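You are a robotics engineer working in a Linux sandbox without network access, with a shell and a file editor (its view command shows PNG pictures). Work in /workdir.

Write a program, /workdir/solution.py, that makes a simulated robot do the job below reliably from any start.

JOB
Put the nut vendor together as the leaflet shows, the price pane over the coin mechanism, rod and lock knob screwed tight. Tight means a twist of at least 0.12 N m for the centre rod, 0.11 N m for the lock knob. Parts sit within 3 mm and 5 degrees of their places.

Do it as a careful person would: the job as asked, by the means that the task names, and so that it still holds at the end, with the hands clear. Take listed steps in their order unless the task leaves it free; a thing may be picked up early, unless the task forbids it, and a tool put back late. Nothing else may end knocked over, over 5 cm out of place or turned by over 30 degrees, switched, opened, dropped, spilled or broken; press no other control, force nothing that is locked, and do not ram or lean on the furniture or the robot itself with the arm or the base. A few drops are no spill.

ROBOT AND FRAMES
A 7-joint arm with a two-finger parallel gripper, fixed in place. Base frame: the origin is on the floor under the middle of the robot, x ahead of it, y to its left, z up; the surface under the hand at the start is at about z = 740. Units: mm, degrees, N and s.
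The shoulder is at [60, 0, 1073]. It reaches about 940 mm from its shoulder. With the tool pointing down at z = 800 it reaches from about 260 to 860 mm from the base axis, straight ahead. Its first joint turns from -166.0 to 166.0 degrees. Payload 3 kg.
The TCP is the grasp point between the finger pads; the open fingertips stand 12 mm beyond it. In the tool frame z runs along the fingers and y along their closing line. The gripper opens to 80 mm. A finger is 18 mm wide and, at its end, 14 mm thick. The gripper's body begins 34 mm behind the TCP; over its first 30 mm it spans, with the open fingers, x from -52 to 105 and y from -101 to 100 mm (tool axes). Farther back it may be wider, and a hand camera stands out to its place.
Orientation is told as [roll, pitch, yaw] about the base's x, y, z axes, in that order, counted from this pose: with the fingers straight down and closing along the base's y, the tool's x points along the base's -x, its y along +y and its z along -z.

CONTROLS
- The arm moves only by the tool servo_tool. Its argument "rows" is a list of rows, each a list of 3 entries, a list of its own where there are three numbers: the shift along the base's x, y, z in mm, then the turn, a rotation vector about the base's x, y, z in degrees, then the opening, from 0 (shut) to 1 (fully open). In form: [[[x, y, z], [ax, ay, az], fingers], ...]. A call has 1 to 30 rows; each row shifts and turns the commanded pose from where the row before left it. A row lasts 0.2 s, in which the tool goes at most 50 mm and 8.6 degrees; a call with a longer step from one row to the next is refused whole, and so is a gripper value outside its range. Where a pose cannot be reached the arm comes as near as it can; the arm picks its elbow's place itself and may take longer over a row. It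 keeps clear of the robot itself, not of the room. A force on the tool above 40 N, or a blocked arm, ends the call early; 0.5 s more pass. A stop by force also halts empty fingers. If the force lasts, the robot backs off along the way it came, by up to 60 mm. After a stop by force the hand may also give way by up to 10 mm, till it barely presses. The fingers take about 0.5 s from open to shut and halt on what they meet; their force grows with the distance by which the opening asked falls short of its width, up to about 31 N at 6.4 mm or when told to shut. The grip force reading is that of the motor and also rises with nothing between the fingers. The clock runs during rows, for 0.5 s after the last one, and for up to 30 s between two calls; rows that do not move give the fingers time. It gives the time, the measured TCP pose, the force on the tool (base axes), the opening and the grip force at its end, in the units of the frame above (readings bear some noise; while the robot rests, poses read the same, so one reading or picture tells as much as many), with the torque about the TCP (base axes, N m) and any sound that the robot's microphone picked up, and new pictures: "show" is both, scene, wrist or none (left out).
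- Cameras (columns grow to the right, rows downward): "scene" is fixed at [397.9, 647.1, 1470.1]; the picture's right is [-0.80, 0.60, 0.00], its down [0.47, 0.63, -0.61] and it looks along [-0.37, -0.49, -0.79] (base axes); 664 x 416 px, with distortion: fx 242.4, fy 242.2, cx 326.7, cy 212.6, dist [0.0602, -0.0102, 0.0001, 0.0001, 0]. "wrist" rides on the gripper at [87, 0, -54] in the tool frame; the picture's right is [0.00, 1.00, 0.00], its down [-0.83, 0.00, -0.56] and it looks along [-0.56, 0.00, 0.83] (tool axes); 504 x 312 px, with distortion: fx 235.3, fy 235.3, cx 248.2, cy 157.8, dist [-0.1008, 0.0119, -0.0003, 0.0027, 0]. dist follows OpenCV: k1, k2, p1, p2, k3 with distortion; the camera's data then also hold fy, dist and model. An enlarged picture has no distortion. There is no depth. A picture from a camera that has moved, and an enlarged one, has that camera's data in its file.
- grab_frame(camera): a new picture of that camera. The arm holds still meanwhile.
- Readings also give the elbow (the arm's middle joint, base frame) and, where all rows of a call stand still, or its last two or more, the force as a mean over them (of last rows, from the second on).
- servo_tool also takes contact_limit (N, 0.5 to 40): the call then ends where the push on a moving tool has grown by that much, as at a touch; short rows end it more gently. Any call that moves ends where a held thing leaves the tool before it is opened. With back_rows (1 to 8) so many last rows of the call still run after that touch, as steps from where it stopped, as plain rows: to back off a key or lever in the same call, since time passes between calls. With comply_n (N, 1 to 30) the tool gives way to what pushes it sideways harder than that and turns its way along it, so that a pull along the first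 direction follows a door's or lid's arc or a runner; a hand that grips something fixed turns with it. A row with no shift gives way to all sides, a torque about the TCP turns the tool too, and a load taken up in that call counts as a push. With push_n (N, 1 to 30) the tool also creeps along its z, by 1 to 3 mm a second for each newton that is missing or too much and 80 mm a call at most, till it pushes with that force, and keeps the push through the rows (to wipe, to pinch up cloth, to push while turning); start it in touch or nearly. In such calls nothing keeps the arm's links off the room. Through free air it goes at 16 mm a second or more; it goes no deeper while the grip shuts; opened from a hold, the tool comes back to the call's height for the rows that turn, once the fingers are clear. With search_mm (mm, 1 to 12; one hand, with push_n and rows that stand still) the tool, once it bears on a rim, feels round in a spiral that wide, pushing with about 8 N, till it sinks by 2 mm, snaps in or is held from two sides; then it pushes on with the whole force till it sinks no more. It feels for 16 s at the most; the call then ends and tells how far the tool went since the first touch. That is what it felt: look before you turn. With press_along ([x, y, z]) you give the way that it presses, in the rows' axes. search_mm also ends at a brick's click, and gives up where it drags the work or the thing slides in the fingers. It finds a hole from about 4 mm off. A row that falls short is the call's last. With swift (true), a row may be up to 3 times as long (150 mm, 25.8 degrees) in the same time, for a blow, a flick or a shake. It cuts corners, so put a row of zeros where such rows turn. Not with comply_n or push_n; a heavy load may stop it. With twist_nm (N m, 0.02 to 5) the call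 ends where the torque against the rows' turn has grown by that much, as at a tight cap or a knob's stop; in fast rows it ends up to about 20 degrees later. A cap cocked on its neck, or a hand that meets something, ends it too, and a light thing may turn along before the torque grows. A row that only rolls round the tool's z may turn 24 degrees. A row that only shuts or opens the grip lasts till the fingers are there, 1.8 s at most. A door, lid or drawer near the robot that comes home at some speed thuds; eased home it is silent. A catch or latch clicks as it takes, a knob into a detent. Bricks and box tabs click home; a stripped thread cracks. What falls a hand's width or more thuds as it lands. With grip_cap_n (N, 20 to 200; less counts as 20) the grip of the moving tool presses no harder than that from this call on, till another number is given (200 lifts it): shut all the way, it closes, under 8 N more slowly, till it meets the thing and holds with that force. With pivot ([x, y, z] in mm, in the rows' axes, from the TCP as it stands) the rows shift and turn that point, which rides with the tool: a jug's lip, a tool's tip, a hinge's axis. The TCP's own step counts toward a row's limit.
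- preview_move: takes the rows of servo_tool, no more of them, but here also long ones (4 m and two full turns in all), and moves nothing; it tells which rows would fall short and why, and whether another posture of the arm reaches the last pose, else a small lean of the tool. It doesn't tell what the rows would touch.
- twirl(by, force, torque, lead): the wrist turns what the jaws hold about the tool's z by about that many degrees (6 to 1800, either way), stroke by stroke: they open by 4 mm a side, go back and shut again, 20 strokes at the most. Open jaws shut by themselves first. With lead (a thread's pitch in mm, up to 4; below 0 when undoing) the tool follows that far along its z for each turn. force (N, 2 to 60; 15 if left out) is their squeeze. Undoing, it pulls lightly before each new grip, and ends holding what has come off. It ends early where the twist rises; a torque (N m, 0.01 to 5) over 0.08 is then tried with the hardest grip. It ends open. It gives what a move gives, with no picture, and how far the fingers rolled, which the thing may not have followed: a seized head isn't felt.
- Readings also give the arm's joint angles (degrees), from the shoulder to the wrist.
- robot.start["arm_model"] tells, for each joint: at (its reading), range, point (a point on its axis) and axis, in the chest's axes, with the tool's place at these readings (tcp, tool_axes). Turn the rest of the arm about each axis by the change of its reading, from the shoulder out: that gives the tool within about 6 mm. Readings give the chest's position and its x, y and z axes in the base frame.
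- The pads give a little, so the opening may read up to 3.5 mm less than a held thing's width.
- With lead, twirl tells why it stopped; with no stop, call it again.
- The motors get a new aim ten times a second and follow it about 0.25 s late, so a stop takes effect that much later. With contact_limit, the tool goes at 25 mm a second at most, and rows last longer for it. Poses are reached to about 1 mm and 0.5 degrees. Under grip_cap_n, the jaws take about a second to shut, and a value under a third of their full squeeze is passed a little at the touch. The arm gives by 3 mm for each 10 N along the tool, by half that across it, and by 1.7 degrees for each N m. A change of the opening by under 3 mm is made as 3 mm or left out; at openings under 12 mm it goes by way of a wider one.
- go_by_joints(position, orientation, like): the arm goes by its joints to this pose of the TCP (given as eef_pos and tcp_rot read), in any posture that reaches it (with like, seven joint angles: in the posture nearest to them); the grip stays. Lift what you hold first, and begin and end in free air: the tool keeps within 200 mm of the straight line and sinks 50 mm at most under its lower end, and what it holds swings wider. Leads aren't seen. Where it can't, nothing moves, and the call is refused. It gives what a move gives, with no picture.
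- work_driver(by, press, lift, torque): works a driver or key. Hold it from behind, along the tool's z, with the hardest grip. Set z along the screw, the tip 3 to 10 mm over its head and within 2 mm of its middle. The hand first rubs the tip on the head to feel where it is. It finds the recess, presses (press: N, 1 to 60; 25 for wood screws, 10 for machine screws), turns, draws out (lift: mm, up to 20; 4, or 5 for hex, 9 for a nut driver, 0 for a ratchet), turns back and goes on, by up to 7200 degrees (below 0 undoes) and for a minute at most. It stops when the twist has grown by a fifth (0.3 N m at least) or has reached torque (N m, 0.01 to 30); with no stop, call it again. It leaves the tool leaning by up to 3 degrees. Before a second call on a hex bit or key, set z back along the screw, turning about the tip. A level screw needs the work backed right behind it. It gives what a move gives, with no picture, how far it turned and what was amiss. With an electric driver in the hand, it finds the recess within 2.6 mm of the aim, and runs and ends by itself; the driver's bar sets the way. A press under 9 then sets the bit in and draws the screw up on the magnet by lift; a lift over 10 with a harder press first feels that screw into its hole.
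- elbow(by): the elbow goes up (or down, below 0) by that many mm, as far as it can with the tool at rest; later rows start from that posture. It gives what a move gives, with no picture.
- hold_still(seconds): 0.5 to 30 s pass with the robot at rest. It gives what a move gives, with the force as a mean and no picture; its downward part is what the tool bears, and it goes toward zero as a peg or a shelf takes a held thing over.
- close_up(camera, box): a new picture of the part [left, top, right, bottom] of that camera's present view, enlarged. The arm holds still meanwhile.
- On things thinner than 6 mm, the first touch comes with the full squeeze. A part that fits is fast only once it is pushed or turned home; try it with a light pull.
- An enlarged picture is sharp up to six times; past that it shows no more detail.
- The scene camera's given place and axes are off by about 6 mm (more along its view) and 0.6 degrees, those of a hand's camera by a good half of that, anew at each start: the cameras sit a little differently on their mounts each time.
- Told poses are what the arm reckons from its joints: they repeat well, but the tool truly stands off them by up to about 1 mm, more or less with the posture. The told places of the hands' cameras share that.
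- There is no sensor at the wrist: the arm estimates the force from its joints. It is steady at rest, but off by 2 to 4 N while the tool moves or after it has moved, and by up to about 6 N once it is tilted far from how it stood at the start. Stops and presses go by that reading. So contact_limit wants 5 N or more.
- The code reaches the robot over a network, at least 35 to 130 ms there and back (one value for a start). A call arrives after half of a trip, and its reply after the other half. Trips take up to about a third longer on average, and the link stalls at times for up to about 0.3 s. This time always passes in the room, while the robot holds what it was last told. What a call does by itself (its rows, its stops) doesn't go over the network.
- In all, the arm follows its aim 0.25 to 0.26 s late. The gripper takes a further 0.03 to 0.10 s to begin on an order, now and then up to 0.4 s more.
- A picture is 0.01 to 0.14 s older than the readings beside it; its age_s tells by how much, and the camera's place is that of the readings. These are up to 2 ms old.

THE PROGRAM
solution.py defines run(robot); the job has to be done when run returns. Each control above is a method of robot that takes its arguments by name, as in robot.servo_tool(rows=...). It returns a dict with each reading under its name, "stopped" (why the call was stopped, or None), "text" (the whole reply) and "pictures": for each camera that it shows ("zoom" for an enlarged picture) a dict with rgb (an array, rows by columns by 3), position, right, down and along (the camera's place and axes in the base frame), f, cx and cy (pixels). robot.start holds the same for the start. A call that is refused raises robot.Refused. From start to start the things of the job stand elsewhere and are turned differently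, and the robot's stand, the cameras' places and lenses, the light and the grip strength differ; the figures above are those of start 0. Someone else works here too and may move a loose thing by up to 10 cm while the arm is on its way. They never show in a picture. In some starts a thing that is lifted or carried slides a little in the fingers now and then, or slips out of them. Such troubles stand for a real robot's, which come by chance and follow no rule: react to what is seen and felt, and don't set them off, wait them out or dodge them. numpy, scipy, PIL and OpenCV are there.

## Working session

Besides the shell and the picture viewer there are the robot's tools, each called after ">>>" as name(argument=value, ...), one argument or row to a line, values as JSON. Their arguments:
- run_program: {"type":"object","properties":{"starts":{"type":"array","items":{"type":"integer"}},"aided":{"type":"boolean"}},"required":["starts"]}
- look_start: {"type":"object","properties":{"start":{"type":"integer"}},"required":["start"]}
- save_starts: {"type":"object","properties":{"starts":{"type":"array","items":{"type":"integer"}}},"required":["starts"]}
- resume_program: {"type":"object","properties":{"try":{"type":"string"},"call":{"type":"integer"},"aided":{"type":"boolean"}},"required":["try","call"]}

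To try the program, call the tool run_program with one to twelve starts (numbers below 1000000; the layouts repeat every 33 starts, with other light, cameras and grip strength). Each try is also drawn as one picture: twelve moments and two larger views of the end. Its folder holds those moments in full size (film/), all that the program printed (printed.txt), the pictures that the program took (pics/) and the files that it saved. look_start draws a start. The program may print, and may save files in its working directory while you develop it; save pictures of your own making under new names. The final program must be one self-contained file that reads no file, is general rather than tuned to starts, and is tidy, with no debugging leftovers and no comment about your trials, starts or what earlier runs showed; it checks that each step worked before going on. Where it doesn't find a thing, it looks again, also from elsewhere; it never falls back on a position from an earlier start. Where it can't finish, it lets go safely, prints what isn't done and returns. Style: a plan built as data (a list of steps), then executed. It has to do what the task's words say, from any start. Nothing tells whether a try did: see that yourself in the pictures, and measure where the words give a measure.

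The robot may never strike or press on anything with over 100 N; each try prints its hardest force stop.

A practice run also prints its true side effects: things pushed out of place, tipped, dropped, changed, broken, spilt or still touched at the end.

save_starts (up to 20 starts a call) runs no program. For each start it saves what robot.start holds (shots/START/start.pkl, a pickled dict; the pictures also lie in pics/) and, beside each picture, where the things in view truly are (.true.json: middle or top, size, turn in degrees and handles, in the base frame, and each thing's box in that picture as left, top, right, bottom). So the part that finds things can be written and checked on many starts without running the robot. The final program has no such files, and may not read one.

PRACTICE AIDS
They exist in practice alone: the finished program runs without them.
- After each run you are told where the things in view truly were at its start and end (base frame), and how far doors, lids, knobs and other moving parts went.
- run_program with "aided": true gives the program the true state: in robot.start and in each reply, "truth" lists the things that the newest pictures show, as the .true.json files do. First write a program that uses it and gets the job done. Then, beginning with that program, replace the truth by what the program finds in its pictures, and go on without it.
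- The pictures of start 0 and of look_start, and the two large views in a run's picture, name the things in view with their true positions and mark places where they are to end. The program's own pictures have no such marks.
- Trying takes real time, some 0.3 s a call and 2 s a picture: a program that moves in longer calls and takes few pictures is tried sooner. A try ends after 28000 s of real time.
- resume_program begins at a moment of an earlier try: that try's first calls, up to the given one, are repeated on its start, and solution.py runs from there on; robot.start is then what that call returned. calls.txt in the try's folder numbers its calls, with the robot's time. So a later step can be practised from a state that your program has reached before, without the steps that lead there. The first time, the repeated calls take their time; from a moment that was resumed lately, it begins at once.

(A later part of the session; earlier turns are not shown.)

```bash
cd /workdir && ls && cat build.sh && cat dev/t_nook.py && wc -l dev/*.py tmp/final_v2.py
```

```text
__pycache__
build.sh
dev
last.txt
pics
resume.txt
runs
sheet.sh
shots
solution.py
start0
tmp
tools_mont.py
#!/bin/bash
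# build.sh [test file]: dev build; build.sh final: clean build
cd /workdir/dev
if [ "$1" = final ]; then cat p[0-9]_*.py > ../solution.py; else cat p[0-9]_*.py tail.py $@ > ../solution.py; fi
python3 -m py_compile ../solution.py
_run_job=run
def _topple(b,part,rng):
    rack=b.all(PANE_RACK)[0]; o=b.others(part); cands=[]
    for side,half,other in ((0,62,75),(90,75,62),(180,62,75),(270,75,62)):
        for gap in (12,20):
            for way in (0,180):
                for along in (-20,0,20):
                    P=rack.pose@pose(yaw=side)@pose(half+gap,along,0,way); L=P@part.shape.resting(90)
                    pts=apply(L,part.shape.walls)
                    if min(s.distance(apply(inv(T),pts)) for s,T in o)<4 or not b.chart.on_table(P[:3,3]): continue
                    S=P@pose(0,48,3)@frame(turn((13,0,0)))
                    tools=[grip_pose(GRIPS['post'][0],y,t) for y in (0,90,180,270) for t in (0,)]
                    ok=[t for t in tools if strain(S@t,45)<np.inf and clearance(S@t,26,o)>2 and strain(part.pose@t,45)<np.inf and room_to_take(POST,part.pose,GRIPS['post'][0],t,o)>1]
                    if ok: cands.append((len(fallen_grasps(POST,L,b.others(part,*b.movable()))),rng.random(),S,ok[0]))
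    if not cands: return False
    n,_,S,t=min(cands,key=lambda c:c[:2]); g=Grasp(0,GRIPS['post'][0],t,t,0,0)
    b.hover(part.pose,g,[]); b.recheck(part); b.take(part,g); b.dip_to(S@inv(b.in_hand)); b.arm.fingers(24); log('DROP post ways',n); return True
def run(robot):
    if abs(robot.start['pictures']['wrist']['f']-F123)<0.06: return _run_job(robot)
    b=Fitter(_Robot(robot)); b.take_stock(); rng=np.random.default_rng(1); _save(b,0)
    for k in range(3): b.do(PLAN[k])
    for part in sorted(b.all(POST),key=lambda t:radius(t.middle))[:2]:
        target=Target(b.all(BODY)[0],pose(),10); done=''
        try:
            if not _topple(b,part,rng): print('no place'); continue
            b.gripped=1000; b.recover(target); n=b.robot.n
            b.persist(lambda: None,Target(None,pose(),0))
            tg=[t for p,t in b.errands(PLAN[7])][0]; tg=Target(b.all(DECK)[0],PLAN[7].seats[sum(p.root.kind is BODY for p in b.all(POST))],16)
            b.persist(functools.partial(b.seat,part,tg,[]),tg); b.look_ahead(); done=f'calls {n}-{b.robot.n}'
        except Trouble as e:
            done='FAILED'; b.recover(target); b.stand_clear(); part.astray=False; b.things.remove(part)
        log('RESULT',part.kind.name,done,b.rack_away); print(done,b.rack_away)
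F123=235.3
    37 dev/cal.py
   106 dev/core.py
    29 dev/dry.py
    38 dev/mk.py
    10 dev/off.py
   233 dev/p1_geom.py
   244 dev/p2_vision.py
   133 dev/p3_parts.py
   225 dev/p4_arm.py
   537 dev/p5_bench.py
   305 dev/p6_grasp.py
   721 dev/p7_job.py
    35 dev/synth.py
    14 dev/t_cal.py
    32 dev/t_drop.py
    15 dev/t_flat.py
    38 dev/t_inject.py
    17 dev/t_job.py
    15 dev/t_lean.py
    33 dev/t_nook.py
    11 dev/t_pane.py
    46 dev/t_pdrop.py
     6 dev/t_stock.py
    12 dev/t_tight.py
    16 dev/t_watch.py
    16 dev/t_x.py
   132 dev/tail.py
    12 dev/vl.py
    42 dev/xl.py
  2366 tmp/final_v2.py
  5476 total
```

```bash
cd /workdir && sed -n 1,380p dev/p7_job.py
```

```text
# ---------------------------------------------------------------- the job

# onto: the part that takes it; seats: its poses on that part; entry: how far above a seat they first meet
Step = namedtuple("Step", "kind onto seats entry thread", defaults=(None,))

# depth: how far the part is screwed down from its seat; torque: the twist at which it counts as tight
# squeeze: a grip under which the pads begin to slide on the part at about one and a half times that twist
Thread = namedtuple("Thread", "depth torque squeeze")

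PLAN = [
    Step(MECHANISM, BODY, [pose(0, -62.5, 39.8)], 44.7),
    Step(DRAWER, BODY, [pose(0, 38, 11.5)], 73),
    Step(DECK, BODY, [pose(0, 0, 78.1)], 50),
    Step(WHEEL, DECK, [pose(0, 0, 10.9)], 39),
    Step(SLEEVE, WHEEL, [pose(x, y, 1.8) for x, y in POCKETS], 12),
    Step(COVER, DECK, [pose(0, 0, 35)], 15),
    Step(ROD, DECK, [pose(0, 0, 43.9)], 6, Thread(6, 0.12, 60)),
    Step(POST, DECK, [pose(x, y, 10.9) for x, y in CORNERS], 16),
    Step(PRICE_PANE, DECK, [pose(0, -54.6, 26.8)], 94),
    Step(PANE, DECK, [pose(yaw=yaw) @ pose(0, -54.6, 26.8) for yaw in (90, 180, 270)], 94),
    Step(LID, DECK, [pose(0, 0, 113.8)], 34),
    Step(KNOB, LID, [pose(0, 0, 28.3)], 7, Thread(6.8, 0.11, 20)),
]

PITCH = 1.0

# how far beside its seat a part is lined up, try after try
OFFSETS = [(0, 0), (0, 0), (0.8, 0), (-0.8, 0), (0, 0.7), (0, -0.7), (1.6, 0), (-1.6, 0)]


def slides(lengths, turns):
    """Level moves by those lengths, in all directions, and those turns; the slightest first."""
    return [pose(yaw=way) @ pose(length, yaw=turned - way)
            for length, turned in sorted(itertools.product(lengths, turns), key=norm)
            for way in range(0, 360, 30 if length else 360)]


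# the moves after which the pane rack may stay, and those from which it is brought back
SLIDES = slides((0, 21, 42), (0, -12, 12, -24, 24))
DETOURS = slides((40, 80, 120), (0, -24, 24))


class Target(namedtuple("Target", "base seat entry")):
    """A place for a part: a seat on a base, or on the table if there is no base."""

    @property
    def pose(self):
        return self.base.pose @ self.seat if self.base else self.seat

    @property
    def level(self):
        return self.seat[2, 3] + (self.base.level if self.base else 0)


class Fitter(Bench):
    """Takes the parts one by one and sets them on their seats."""

    def __init__(self, robot):
        super().__init__(robot)
        self.grasp, self.home, self.gripped = None, None, 0.0
        self.failed, self.rack_away = [], False

    # ------------------------------------------------------------ taking

    def hover(self, T, grasp, shunned):
        """Brings the open hand over a part at T."""
        self.arm.opening = grasp.grip.width + grasp.grip.spare
        if not self.dip_to(shifted(T @ grasp.pick, HOVER * grasp.side)):
            shunned.append(grasp.tool)
            raise Trouble("the hand met something on its way down")

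    def approach(self, part, target, shunned):
        """Hovers over the part with a grasp that suits the target, once the part is seen to be there."""
        sign = part.carrier if part.shape.clear else part
        for _ in range(4):
            before = upright(part.pose, part.level)
            grasp = choose_grasp(part.kind, before, target.pose, target.entry, self.others(part), shunned)
            if grasp is None:
                return None
            self.hover(before, grasp, shunned)
            part.astray = not self.recheck(sign)
            if part.astray:
                self.seek(part.carrier if part.shape.tall and part.carrier else part)
            elif norm(part.pose[:3, 3] - before[:3, 3]) < 5:
                part.pose = pose(*part.pose[:3, 3], yaw_of(part.pose if part.kind.period else before))
                return grasp
        raise Trouble(f"the {part.kind.name} is not where it is expected")

    def close_on(self, part, grasp):
        """Lowers the fingers and closes them on the part; gives its pose in the hand."""
        arm = self.arm
        T = part.pose @ grasp.pick
        aim = arm.corrected(T)
        over = shifted(aim, 30 * grasp.side)
        stopped = arm.follow([*line(arm.aim, over, 8), *line(over, aim, 5)], contact_limit=8)
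        if stopped and arm.error(T)[2] < -25:
            arm.move(aim, 5, contact_limit=8)
        missed = arm.error(T)
        if norm(missed) > 3:
            raise Trouble(f"the fingers do not get down to the {part.kind.name}")
        arm.fingers(0)
        if abs(arm.width + 1 - grasp.grip.width) > min(2.5, 0.6 * grasp.grip.width):
            raise Trouble(f"the fingers did not close on the {part.kind.name}")
        return shifted(inv(grasp.tool), missed[:3] @ T[:3, :3] * (1, 0, 1))

    def take(self, part, grasp):
        """Closes the fingers on the part and lifts it."""
        arm = self.arm
        part.astray = part.shape.clear
        self.in_hand, part.astray = self.close_on(part, grasp), False
        seat = part.pose @ grasp.pick @ inv(grasp.tool)
        seat[2, 3] = part.level
        self.home = Target(part.carrier, inv(part.carrier.pose) @ seat, 15) if part.carrier else Target(None, seat, 0)
        self.held, self.grasp, self.gripped, part.carrier = part, grasp, arm.width, None
        others = self.others(part)
        if not part.shape.clear:
            found = fit([self.picture(part.corners, 5)], part.shape, part.pose, (0.6, 0.4, 0.3, 0.5, 0.05, 1.0), others,
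                        about=grasp.tool[:3, 3], axes=arm.pose[:3, :3])
            if found.share >= part.kind.enough:
                self.in_hand = inv(arm.pose) @ found.pose
        if not self.lift(25):
            self.release(self.home, 0)
            raise Trouble(f"the {part.kind.name} did not come up")

    def lift(self, height):
        """Draws the held part straight up; if it is caught, eases it back and gives False."""
        arm, start = self.arm, self.arm.aim
        step, limit = (1.5, 9) if self.held.kind in (ROD, KNOB) else (4, 20)
        stopped = arm.shift(height * UP, step, contact_limit=limit)
        self.check_hold()
        if stopped:
            arm.move(start, 2, contact_limit=limit)
        return not stopped

    def check_hold(self):
        if self.arm.width < 0.5 * self.gripped:
            raise Trouble(f"the {self.held.kind.name} slipped out")

    def look_at_pane(self):
        """The pose of the held pane, which the camera sees edge-on, from the two ends of its nearer edge."""
        tool = self.arm.pose
        T = tool @ inv(self.grasp.tool)
        along, across, up = T[:3, 0], tool[:3, 1], T[:3, 2]
        side = np.sign(along @ tool[:3, 0]) * self.held.shape.high[0]
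        rows, errors = list(np.diag([1, 0.25, 1])), [0, 0, 0]
        lean = 0.0
        for height, reach, second in ((CHAMFER, 18, 0), (self.held.shape.high[2] - CHAMFER, 10, 1.4 * CHAMFER)):
            corner = apply(T, (side, 0, height))
            view = self.picture(corner[None], reach + 4)
            end = view.strip_end(corner, across, reach, second)
            if not second:
                lean = view.strip_offset(end + np.arange(2, 12, 0.5)[:, None] * up, across)
            normal = unit(np.cross(across, end - view.eye)) / 0.15
            rows.append([along @ normal, up @ normal, np.radians(np.cross(across, corner - tool[:3, 3]) @ normal)])
            errors.append((end - corner) @ normal)
        forward, rise, swing = np.linalg.lstsq(np.array(rows), np.array(errors), rcond=None)[0]
        return nudged(T, np.r_[forward * along + rise * up + lean * across, swing * across], tool[:3, 3])

    def look_at_part(self):
        """The pose of the held part, which may have slid down, swung or spun in the fingers."""
        part, tool = self.held, self.arm.pose
        others = self.others(part)
        view = self.picture(np.vstack([part.corners, part.corners - 8 * UP]), 3)
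        options = dict(about=self.grasp.tool[:3, 3], axes=tool[:3, :3])
        fits = [fit([view], part.shape, part.pose, (0.3, 0.3, 0.3, 0.5, 0.5, 0.5), others, **options)]
        across = np.cross(tool[:3, 1], UP)
        for drops in np.arange(1, 13, 0.5).reshape(3, -1):
            swung = [nudged(part.pose, np.r_[0, 0, 0, angle * tool[:3, 1]], tool[:3, 3]) for angle in (-3, 0, 3)]
            shifts = np.array([x * across - z * UP for x in np.arange(-1.5, 1.6, 0.5) for z in drops])
            for start in scan([view], part.shape, swung, shifts, 0.6, others):
                fits.append(fit([view], part.shape, start, (1, 0.3, 1, 1, 2, 0.5), others, **options))
        if part.kind in (WHEEL, LID):
            spun = [part.pose @ pose(yaw=yaw) for yaw in range(-16, 17, 2)]
            for start in scan([view], part.shape, spun, np.outer(np.arange(0, 7, 0.5), -UP), 0.8, others):
                fits.append(fit([view], part.shape, start, (0.5, 0.3, 1, 1, 1, 2), others, **options))
        return max(fits, key=lambda f: f.share + 0.06 * (f is fits[0])).pose

    def look_in_hand(self):
        self.check_hold()
        self.in_hand = inv(self.arm.pose) @ (self.look_at_pane() if self.held.shape.clear else self.look_at_part())

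    # ------------------------------------------------------------ placing

    def mouth(self, target):
        """The pose at which the held part enters its seat; for a pane, between the tops of its posts."""
        T = shifted(target.pose, target.entry * UP)
        if not (self.held.shape.clear and target.base.kind is DECK):
            return T
        tops = []
        for side in (-1, 1):
            foot = apply(target.pose, (side * CORNERS[-1][0], 0, 0))
            post = min(self.all(POST), key=lambda thing: norm(thing.pose[:3, 3] - foot))
            view = self.picture(post.corners[post.corners[:, 2] > post.middle[2]], 10)
            found = fit([view], post.shape, post.pose, (0.3, 0.3, 0.3, 0.6, 0.6, 2), self.others(post),
                        about=np.zeros(3))
            tops.append(apply(found.pose if found.share >= POST.enough else post.pose, (0, 0, post.shape.high[2])))
        along = tops[1] - tops[0]
        return pose(*np.mean(tops, 0)[:2], T[2, 3], np.degrees(np.arctan2(along[1], along[0])))

    def plain_behind(self, T):
        """Whether the held part's nearer edge would show against the bare table, with the tool at T."""
        eye, corners = (T @ self.camera)[:3, 3], self.held.shape.corners
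        ends = apply(T @ self.in_hand, corners[apply(self.in_hand, corners)[:, 0] > 0])
        rays = (ends[:, None] + 0.06 * norm(ends - eye)[:, None, None] * SIX_WAYS).reshape(-1, 3) - eye
        ground = eye + rays * (TABLE + 1 - eye[2]) / np.minimum(rays[:, 2:], -1)
        hidden = any(shape.hides(apply(inv(place), ground), apply(inv(place), eye)).any()
                     for shape, place in self.others(self.held))
        return not hidden and all(map(self.chart.on_table, ground))

    def lookouts(self, T, target):
        """Poses beside and above T from which the held part neither hides its base nor shows against it."""
        if self.held.shape.clear:
            outward = target.pose[:3, 1] * (-1 if target.seat[:3, 3] @ target.seat[:3, 1] < 0 else 1)
            asides = [distance * outward for distance in (45, 60, 75, 95, 120, -100, -125, 150)]
        else:
            jutting = apply(self.in_hand, self.held.shape.corners)[:, 0].max()
            asides = [min(0, 30 - jutting) * unit(T[:3, 0] * (1, 1, 0))]
        rises = [max(0, *map(self.headroom, [T, *line(T, shifted(T, aside), 25)])) for aside in asides]
        poses = [within_reach(shifted(T, aside + rise * UP)) for aside, rise in zip(asides, rises)]
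        return sorted(poses, key=lambda place: not self.plain_behind(place))[:4]

    def confirm(self, base, span):
        if base and self.recheck(base, span) is False:
            raise Trouble(f"the {base.kind.name} is not where it is expected")

    def insert(self, target, turned, early, offset):
        """Lines the held part up just over its seat and lowers it; gives how far above the seat it stopped."""
        arm, spin = self.arm, pose(yaw=turned)
        above = shifted(target.pose @ spin, (target.entry + 20) * UP) @ inv(self.in_hand)
        ends = []
        for lookout in self.lookouts(above, target):
            self.travel(lookout)
            self.look_in_hand()
            ends.append(apply(self.in_hand, self.held.shape.corners))
            if any(np.abs(ends[-1] - earlier).max() < 1.5 for earlier in ends[:-1]):
                break
        high = within_reach(shifted(above, (arm.aim[2, 3] - above[2, 3]) * UP))
        self.confirm(target.base, 10)
        near = arm.corrected(shifted(target.pose @ spin, (target.entry + 12) * UP) @ inv(self.in_hand))
        if arm.follow([*line(arm.aim, high, 8), *line(high, near, 8)], contact_limit=10):
            raise Trouble(f"the {self.held.kind.name} met something over its seat")
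        if not self.held.shape.clear:
            self.look_in_hand()
        self.confirm(target.base, 4)
        tip, back = self.in_hand[:3, 3], inv(self.in_hand)
        mouth = shifted(self.mouth(target) @ spin, (arm.pose[:3, :2] @ offset) * (1, 1, 0))
        over, seat = shifted(mouth, 3.5 * UP) @ back, target.pose @ spin @ back
        stopped = arm.move(arm.corrected(over), 5, contact_limit=10) or arm.land(over, tip)
        inside = shifted(arm.aim, -7 * UP)
        bottom = shifted(arm.aim, seat[:3, 3] - over[:3, 3] + (early or -2.5) * UP)
        stopped = stopped or arm.follow([*line(arm.aim, inside, 2), *line(inside, bottom, 3)], contact_limit=6.5)
        if stopped and -arm.error(seat, tip)[2] > early + 2:
            arm.move(bottom, 3, contact_limit=6.5)
        self.check_hold()
        return -arm.error(seat, tip)[2] - early

    def release(self, target, turned):
        """Lets the held part go at the target and draws the fingers up."""
        arm, part = self.arm, self.held
        arm.move(shifted(arm.aim, max(0, arm.at[2] - arm.aim[2, 3]) * UP))
        self.held, part.carrier, part.level = None, target.base, target.level
        part.pose = target.pose @ pose(yaw=turned)
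        self.let_go(self.grasp.grip)

    def lay_down(self, T):
        """Lowers the held part to a pose on the table till it touches, and lets it go."""
        self.travel(shifted(T, 30 * UP) @ inv(self.in_hand))
        self.arm.move(self.arm.corrected(shifted(T, -2 * UP) @ inv(self.in_hand)), 3, contact_limit=6.5)
        self.check_hold()
        self.release(Target(None, T, 0), 0)

    def let_go(self, grip):
        for wider in (0, 6, 12):
            self.arm.fingers(release_opening(grip) + wider)
            if not self.arm.shift(HOVER * UP, 5, contact_limit=10):
                return
        raise Trouble("the fingers do not come clear")

    def put(self, target, turned, early):
        """Sets the held part on its seat; where it meets an edge, it is lined up anew."""
        for offset in OFFSETS:
            if self.insert(target, turned, early, offset) < max(2.5, 0.12 * target.entry) or not self.lift(12):
                return self.release(target, turned)
        raise Trouble(f"the {self.held.kind.name} does not go in")

    def sits(self, part, target):
        """Looks whether a part sits on the target; if it is seen elsewhere near by, notes that."""
        period = part.kind.period or 1
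        T = target.pose @ pose(yaw=period * round((yaw_of(part.pose) - yaw_of(target.pose)) / period))
        for turned in (0, 60):
            if turned:
                self.overlook(part.middle, turned)
            view = self.picture(np.vstack([part.corners, part.corners + 8 * UP]), 5)
            fits = [fit([view], part.shape, shifted(T, rise * UP), (1, 1, 1, 1, 1, 2), self.others(part))
                    for rise in (0, 3, 6, 10)]
            found = max(fits, key=lambda f: f.share + 0.08 * (f is fits[0]))
            off = apply(found.pose, part.shape.middle) - apply(T, part.shape.middle)
            askew = turn_between(T, found.pose) * (1, 1, part.kind.period > 0)
            if found.share >= part.kind.enough and norm(off) < 2.6 and norm(askew) < 4:
                part.pose, part.level = upright(found.pose, T[2, 3]) if part.kind is WHEEL else T, target.level
                return True
        if found.share >= part.kind.enough:
            part.pose, part.level = found.pose, found.pose[2, 3]
        return False

    def screw(self, part, thread, target):
        """Turns a part home till the twist has twice passed what counts as tight, then till the pads slide."""
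        arm, grip = self.arm, GRIPS[part.kind.name][0]
        home = target._replace(seat=shifted(target.seat, -thread.depth * UP))
        at = apply(target.pose, grip.at)
        T = tool_pose(at, bearing(at) + 100)
        arm.opening = grip.width + grip.spare
        if not self.dip_to(shifted(T, HOVER * UP)) or arm.move(arm.corrected(T), 5, contact_limit=8):
            raise Trouble(f"the fingers met something on the way to the {part.kind.name}")
        stops = 0
        for by in (1080, 1080, 540, 360, 360):
            stops = stops + 1 if arm.twirl(by, thread.squeeze, 1.4 * thread.torque, PITCH) else 0
            if stops == 2:
                break
        arm.roll(60 - twist(arm.aim))
        arm.shift((apply(home.pose, grip.at)[2] + 2 - arm.at[2]) * UP, 2, contact_limit=8)
        arm.fingers(0, grip_cap_n=thread.squeeze)
        gripped = abs(arm.width + 1 - grip.width) < 2.5
        arm.roll(-70, 4)
        arm.fingers(grip.width + grip.spare, grip_cap_n=200)
        arm.shift(HOVER * UP, 5, contact_limit=10)
        if not (self.sits(part, home) and gripped):
            raise Trouble(f"the {part.kind.name} did not screw tight")

    # ------------------------------------------------------------ making way

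    def set_aside(self, part, suits):
        """Moves a part to a free place of the table that suits; False if there is none."""
        others = self.others(part)
        for place, yaw in itertools.product(self.free_places(part)[:40], range(0, part.kind.period or 1, 180)):
            T = place @ pose(yaw=yaw)
            if suits(T) and choose_grasp(part.kind, part.pose, T, 0, others):
                return self.bring(part, Target(None, T, 0), [])
        return False

    def movable(self):
        """The parts not yet fitted that can stand on the table."""
        return [thing for thing in self.things
                if thing.kind.name in GRIPS and not thing.shape.clear and thing.root.kind is not BODY]

    def free_without(self, part, gone, added=()):
        return takeable(part.kind, part.pose, [*self.others(part, *gone), *added])

    def clear_way(self, part):
        """Sets aside the parts that keep the hand from this one; False if that cannot be done or does not help."""
        blockers = [thing for thing in self.movable() if thing is not part]
        if not self.free_without(part, blockers):
            return False
        for thing in sorted(blockers, key=lambda thing: -norm(thing.middle - part.middle)):
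            if self.free_without(part, set(blockers) - {thing}):
                blockers.remove(thing)
        return all(self.set_aside(thing, lambda T: self.free_without(part, blockers, [(thing.shape, T)]))
                   for thing in sorted(blockers, key=lambda thing: radius(thing.middle)))

    def fetch(self, part, target, crowd=None):
        """Moves a part to where it can be taken, from among the crowd, with a grasp that suits the target."""
        return not part.shape.clear and self.clear_way(part) and self.set_aside(
            part, lambda T: choose_grasp(part.kind, T, target.pose, target.entry, crowd or self.others(part)))

    def rehearse(self):
        """Goes through the plan in thought; gives each part that could not be taken, with its target and crowd."""
        stuck = []
        with self.supposing():
            for step in PLAN:
                for part, target in self.errands(step):
                    crowd = self.others(part)
                    if not (choose_grasp(part.kind, farther(part.pose), target.pose, target.entry, crowd)
                            if part.shape.clear else takeable(part.kind, part.pose, crowd, spare=1)):
                        stuck.append((part, Target(None, target.pose, target.entry), crowd))
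                    part.pose = target.pose
        return stuck

    def better_place(self, handle, moves, suits):
```

```bash
cd /workdir && sed -n 380,725p dev/p7_job.py
```

```text
    def better_place(self, handle, moves, suits):
        """The first of the moves that takes the pane rack over free table to a pose that suits; None if none does."""
        rack, grasp = handle.carrier, choose_grasp(handle.kind, handle.pose, handle.pose, 0, self.others(handle))
        start, least = rack.pose, min(3, self.room(rack, rack.pose) - 1)
        for move in moves if grasp else ():
            with self.supposing():
                self.relocate(rack, rack.first @ move)
                tool = handle.pose @ grasp.tool
                if (self.room(rack, rack.pose) > 6 and reachable(tool) and clearance(tool, 18, self.others(handle)) > 2
                        and all(self.room(rack, T) > least for T in line(start, rack.pose, 20)) and suits()):
                    return move
        return None

    def slide_rack(self, moves, suits):
        """Slides the pane rack, by one of its panes, to a place that suits; False if there is none."""
        rack = self.all(PANE_RACK)[0]
        panes = sorted((thing for thing in self.things if thing.carrier is rack), key=lambda pane: radius(pane.middle))
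        move = self.better_place(panes[0], moves, suits) if panes else None
        grasp = move is not None and self.approach(panes[0], Target(None, panes[0].pose, 0), [])
        if not grasp:
            return False
        self.close_on(panes[0], grasp)
        before, self.rack_away = self.arm.pose, True
        self.arm.move(rack.first @ move @ inv(rack.pose) @ self.arm.aim, 2.5, contact_limit=12)
        self.relocate(rack, upright(self.arm.pose @ inv(before) @ rack.pose, TABLE))
        self.let_go(grasp.grip)
        self.locate(rack)
        self.rack_away = moves is DETOURS or norm((rack.pose - rack.first)[:2, 3]) > 47
        return True

    def unbarred(self, parts):
        """Whether the parts could be taken with the loose ones set aside, and all panes in their turn."""
        return (all(takeable(part.kind, part.pose, self.others(part, *self.movable()), spare=2) for part in parts)
                and not any(part.shape.clear for part, _, _ in self.rehearse()))

    def attempt(self, action, target):
        with contextlib.suppress(Trouble):
            self.persist(action, target)

    def look_ahead(self):
        """Brings within reach, as far as that can be done now, the parts that would be out of it in their turn."""
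        rack = Target(self.all(PANE_RACK)[0], pose(), 0)
        if self.rack_away:
            self.attempt(functools.partial(self.slide_rack, SLIDES, lambda: True), rack)
        stuck = self.rehearse()
        barred = [part for part, _, _ in stuck if part.shape.clear or not self.free_without(part, self.movable())]
        if barred:
            self.attempt(functools.partial(self.slide_rack, SLIDES, lambda: self.unbarred(barred)), rack)
            stuck = self.rehearse()
        for part, target, crowd in stuck:
            self.attempt(functools.partial(self.fetch, part, target, crowd), target)

    # ------------------------------------------------------------ fallen parts

    def landings(self, part, grasp, lean, places):
        """The poses at that lean on the places in which the hand can set the part down, the easiest first."""
        rest, opening = part.shape.resting(lean), release_opening(grasp.grip)
        tool = pose(z=TABLE) @ rest @ grasp.tool
        if tool[2, 2] > -0.66 or clearance(tool, opening, ()) < 0.4 + 2 * (abs(lean) < 45):
            return []
        others, needed = self.others(part), 15 + 0.45 * abs(rest[:2, 2] @ (0, part.shape.high[2]))
        poses = [place @ pose(yaw=yaw) @ rest for place in places if self.room(part, place) > needed
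                 for yaw in range(0, 360, 180 if part.kind.period else 60)]
        costs = [strain(T @ grasp.tool, HOVER) + crowding(clearance(T @ grasp.tool, opening, others)) for T in poses]
        return [poses[k] for k in np.argsort(costs, kind="stable") if costs[k] < np.inf]

    def righting(self, part, ways, places):
        """A way to take a fallen part and a pose to leave it in: upright, about to drop upright, or on its side."""
        leans = [lean for lean in (0, 10, 20, 30) if lean * part.shape.high[2] < 650] + [100, 112]
        for lean, (T, grasp) in itertools.product(leans, ways):
            if lean < 90 or abs(lean_of(T)) > 135:
                for sign in (1, -1) if abs(lean_of(T)) > 170 else (np.sign(lean_of(T)),):
                    for goal in self.landings(part, grasp, sign * lean, places):
                        return T, grasp, goal
        return None

    def relaying(self, part, ways, places):
        """A way to take a fallen part, and a pose in which it still lies but can be righted."""
        def rest(T):
            return min((90,) if part.shape.tall else (0, *part.kind.leans), key=lambda at: abs(wrap(at - lean_of(T))))

        plans = ((T, grasp, goal) for T, grasp in ways for goal in self.landings(part, grasp, rest(T), places)[:16])
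        for T, grasp, goal in itertools.islice(plans, 96):
            if self.righting(part, fallen_grasps(part.kind, goal, self.others(part)), places):
                return T, grasp, goal
        return None

    def way_up(self, part):
        ways, places = fallen_grasps(part.kind, part.pose, self.others(part)), self.free_places(part, 150)[:30]
        ways = [way for way in ways if all(norm(step_between(way[1].tool, old)) > 9 for old in self.failed)] or ways
        return self.righting(part, ways, places) or self.relaying(part, ways, places)

    def open_nook(self, part):
        """Slides the pane rack away from a fallen part; False if that gives the hand no more ways to it."""
        def ways():
            return len(fallen_grasps(part.kind, part.pose, self.others(part, *self.movable())))

        now = ways()
        return any(self.slide_rack(DETOURS, lambda: ways() > now + more) for more in (8, 0))

    def stand_up(self, part):
        """Makes one move toward standing a fallen part up."""
        plan = self.way_up(part) or self.clear_way(part) and self.way_up(part)
        if not plan and self.open_nook(part):
            return
        if not plan:
            raise Trouble(f"there is no way to stand the {part.kind.name} up")
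        part.pose, grasp, goal = plan
        part.level = part.pose[2, 3]
        self.failed.append(grasp.tool)
        self.hover(part.pose, grasp, [])
        self.take(part, grasp)
        self.lay_down(goal)
        self.failed.clear()

    def retrieve(self, part):
        """Finds a part that went astray and, if it lies, stands it up."""
        for _ in range(6):
            below, *back = self.way_back(part)
            near, anywhere = self.coloured_places(part, True), self.coloured_places(part, False)
            if not self.search(part, [below], near, back, anywhere) or lean_of(part.pose) == 0:
                return
            self.stand_up(part)
        raise Trouble(f"the {part.kind.name} does not stand up")

    # ------------------------------------------------------------ fallen panes

    def find_pane(self, pane):
        """Notes where a stray pane is; as its faint edges are easily mistaken, its tint on the table comes first."""
        base = pane.carrier
        if base and base.kind is DECK and self.sits(pane, Target(base, inv(base.pose) @ pane.pose, 0)):
            return
        if not (self.search(pane, self.coloured_places(pane, True)) or self.search_rack(pane)
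                or self.search(pane, self.coloured_places(pane, False), [] if base else self.way_back(pane)) or base):
            raise Trouble(f"the {pane.kind.name} cannot be found")

    def slide(self, pane, spots):
        """Presses the fingertips on a lying pane at the first spot, and draws it through the others."""
        arm, tool, normal = self.arm, best_press(spots, self.others(pane)), pane.pose[:3, 1]
        tips = apply(spots[0], [(0, 0, 0)]) + np.outer((-30, 30), (spots[0] @ tool)[:3, 1])
        height = max(((pane.middle - tips) @ normal / normal[2]).max() - 1.5, 0)
        T = shifted(spots[0] @ tool, height * UP)
        arm.opening = PRESS.width
        if not self.dip_to(shifted(T, 25 * UP)):
            raise Trouble("the hand met something on its way down")
        arm.move(arm.corrected(shifted(T, -5 * UP)), 3, contact_limit=6)
        if abs(arm.error(T)[2]) > 3 + 0.3 * height:
            raise Trouble(f"the fingertips do not meet the {pane.kind.name}")
        grasped = inv(arm.pose) @ lying_frame(pane.pose)
        poses = [T for A, B in zip(spots, spots[1:]) for T in line(A @ tool, B @ tool, 4 if height > 3 else 9)]
        for k in range(0, len(poses), 30):
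            level = [shifted(T, (arm.aim[2, 3] - T[2, 3]) * UP) for T in poses[k:k + 30]]
            if arm.follow(level, push_n=11, press_along=[0, 0, -1]):
                break
        pane.pose = upright(arm.pose @ grasped, TABLE) @ pane.shape.resting(90)
        arm.shift(30 * UP, 8)
        if norm(arm.error(poses[-1])[:2]) > 8:
            raise Trouble(f"the {pane.kind.name} did not slide")

    def clear_round(self, pane):
        """Sets the nearest loose part aside; False if there is none near the pane."""
        def away(T):
            return norm(T[:3, 3] - pane.middle)

        nearest = min(self.movable(), key=lambda part: away(part.pose))
        return away(nearest.pose) < 200 and self.set_aside(nearest, lambda T: away(T) > 260)

    def slide_to_edge(self, pane, edge):
        """Draws a pane off whatever it lies against, and on to a place near the table's edge."""
        for _ in range(4):
            slideways = (Slideway(self, pane, spot, edge) for spot in press_spots(pane.pose))
            slideway, way = next(((each, way) for each in slideways if (way := each.nodes())), (None, []))
            if len(way) == 1:
                return
            if way:
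                lying_on = sum(slideway.overlaps(node).any() for node in way)
                for spots in slideway.legs(way[:lying_on + 1] if lying_on else way):
                    self.slide(pane, spots)
                if not self.search(pane, [pane.middle], self.coloured_places(pane, True)):
                    break
            elif not self.clear_round(pane):
                break
        raise Trouble(f"the {pane.kind.name} does not get to the table's edge")

    def hang_over(self, pane):
        """Slides a lying pane till its top juts out over the table's edge."""
        edge = self.chart.near_side(self.chart.table)
        if edge is None:
            raise Trouble("the table's edge cannot be made out")
        self.slide_to_edge(pane, edge)
        edge = edge @ pose(apply(inv(edge), pane.middle)[0])
        self.overlook(pane.middle)
        found = match(self.picture(apply(edge, 90 * SIX_WAYS[[0, 3]]), 30), TABLE_EDGE, edge, 24, self.others())
        if found.share < TABLE_EDGE.enough:
            raise Trouble("the table's edge cannot be made out")
        if pane.pose[:3, 2] @ edge[:3, 1] > 0:
            pane.pose = pane.pose @ upended(pane.shape)
        goal = found.pose @ pose(apply(inv(found.pose), pane.middle)[0], pane.shape.middle[2] - OVERHANG)
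        self.slide(pane, [T @ pose(0, 15) for T in (lying_frame(pane.pose), upright(goal, TABLE))])

    def grasp_as_standing(self, pane, T, target):
        grasp = choose_grasp(pane.kind, T, target.pose, target.entry, self.others(pane))
        if grasp is None:
            raise Trouble(f"there is no way to grasp the fallen {pane.kind.name}")
        return grasp

    def reach_under(self, pane, target):
        """Brings the open hand before a pane's jutting top; gives the grasp, in which the lower finger lifts it."""
        grasp = self.grasp_as_standing(pane, lying_frame(pane.pose), target)
        T = pane.pose @ frame(turn((-SCOOP, 0, 0))) @ grasp.tool
        T = shifted(T, pane.shape.high[2] * (1 - np.cos(np.radians(SCOOP))) * T[:3, 2] + 2 * UP)
        grasp = grasp._replace(pick=inv(pane.pose) @ T, side=-T[:3, 2], grip=grasp.grip._replace(spare=77))
        self.hover(pane.pose, grasp, [])
        return grasp

    def tip_up(self, pane, target):
        """Tips a pane off the neighbour that it leans on, with a finger behind both; gives the grasp on its top."""
        jut = pane.shape.high[2] * pane.pose[:3, 2] * (1, 1, 0)
        pane.pose = upright(pane.pose, TABLE + PANE_RACK.shape.high[2])
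        grasp = self.grasp_as_standing(pane, shifted(pane.pose, 4 * UP), target)
        opening, tool = np.clip(2 * norm(jut) - 14, 20, 80), shifted(grasp.tool, 4 * UP)
        grasp = grasp._replace(grip=grasp.grip._replace(spare=opening - grasp.grip.width), pick=tool, tool=tool)
        behind = (norm(jut) + 7 - opening / 2) * unit(jut)
        self.hover(shifted(pane.pose, behind), grasp, [])
        for aside in (behind, 0):
            self.arm.move(self.arm.corrected(shifted(pane.pose @ tool, aside - 5.5 * UP)), 4, contact_limit=7)
        return grasp._replace(side=0 * UP)

    def take_fallen(self, pane, target):
        """Takes a pane that leans or lies, and turns it to hang straight down."""
        pane.astray, leaning = True, abs(lean_of(pane.pose)) < 40
        if not leaning:
            self.hang_over(pane)
        self.take(pane, (self.tip_up if leaning else self.reach_under)(pane, target))
        self.home = Target(self.all(PANE_RACK)[0], self.slot_of(pane), 15)
        if not leaning:
            self.go_above(shifted(lying_frame(pane.pose) @ pose(0, 60), 60 * UP) @ self.grasp.tool)

    # ------------------------------------------------------------ the steps

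    def recover(self, target):
        """After a trouble: notes where a part that slipped out should have come down, and gets the hand clear."""
        arm, part = self.arm, self.held
        if part and arm.width < 0.5 * self.gripped:
            fell = Target(None, upright(arm.pose @ self.in_hand, TABLE), 0)
            place = next(place for place in (self.home, target, fell) if norm((place.pose - fell.pose)[:2, 3]) < 15)
            self.held, part.carrier, part.level, part.pose = None, place.base, place.level, place.pose
            part.astray = True
        if not self.held:
            arm.fingers(max(arm.opening, arm.width + 10))
        arm.move(within_reach(shifted(arm.aim, HOVER * UP)), 5, contact_limit=15)

    def put_back(self):
        self.put(self.home, 0, 0)

    def bring(self, part, target, shunned):
        """Takes the part and sets it on the target; False if no one grasp serves for both."""
        grasp = self.approach(part, target, shunned)
        if grasp:
            shunned.append(grasp.tool)
            self.take(part, grasp)
            self.put(target, grasp.turn, grasp.early)
        return grasp is not None

    def seat(self, part, target, shunned):
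        """Gets a part onto its seat; if need be by way of the table, and with other things moved aside first."""
        if part.carrier is target.base and self.sits(part, target):
            return
        if part.shape.clear and not part.carrier:
            self.take_fallen(part, target)
            self.put(target, self.grasp.turn, self.grasp.early)
        elif not self.bring(part, target, shunned):
            self.look_ahead()
            if not (self.bring(part, target, []) or self.fetch(part, target) and self.bring(part, target, [])):
                raise Trouble(f"there is no way to grasp the {part.kind.name}")
        if not self.sits(part, target):
            raise Trouble(f"the {part.kind.name} does not sit on its seat")

    def persist(self, action, target):
        """Carries out an action at the target, starting afresh after each trouble."""
        trouble = None
        for _ in range(6):
            try:
                if self.held:
                    self.put_back()
                for thing in self.things:
                    if thing.astray:
                        (self.find_pane if thing.shape.clear else self.retrieve)(thing)
                        thing.astray = False
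                if trouble and target.base:
                    self.locate(target.base)
                return action()
            except Trouble as error:
                trouble = error
                self.recover(target)
        raise trouble

    def errands(self, step):
        """The step's loose parts with their targets: the farthest seat first, each with the nearest part left."""
        base = self.all(step.onto)[0]
        parts = [part for part in self.all(step.kind) if part.root.kind is not BODY]
        parts.sort(key=lambda part: -radius(part.middle))
        seats = sorted(step.seats, key=lambda seat: radius((base.pose @ seat)[:3, 3]))
        return [(part, Target(base, seat, step.entry)) for part, seat in zip(parts, seats)][::-1]

    def do(self, step):
        """Carries out a step, once the parts of the later steps are sure to stay within reach."""
        self.look_ahead()
        for part, target in self.errands(step):
            self.persist(functools.partial(self.seat, part, target, []), target)
            if step.thread:
                self.persist(functools.partial(self.screw, part, step.thread, target), target)

    def stand_clear(self):
        """Sets down what is still held and raises the hand over everything."""
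        if self.held:
            with contextlib.suppress(Trouble):
                self.put_back()
        if self.held:
            with contextlib.suppress(Trouble):
                places = [T for T in self.free_places(self.held) if reachable(T @ inv(self.in_hand))]
                self.lay_down(places[0] if places else upright(self.held.pose, TABLE))
        with contextlib.suppress(Trouble):
            self.arm.shift(max(0, self.headroom(self.arm.aim) + 60) * UP, 8, contact_limit=15)


def run(robot):
    fitter, done = Fitter(robot), 0
    try:
        fitter.take_stock()
        for step in PLAN:
            fitter.do(step)
            done += 1
    except Trouble as trouble:
        print(f"Stopped: {trouble}.")
    fitter.stand_clear()
    if fitter.rack_away:
        print("The pane rack is not back in its place.")
    if done < len(PLAN):
        print("Not done:", ", ".join(step.kind.name for step in PLAN[done:]))
    else:
        print("The nut vendor is put together; the rod and the lock knob are screwed tight.")
```

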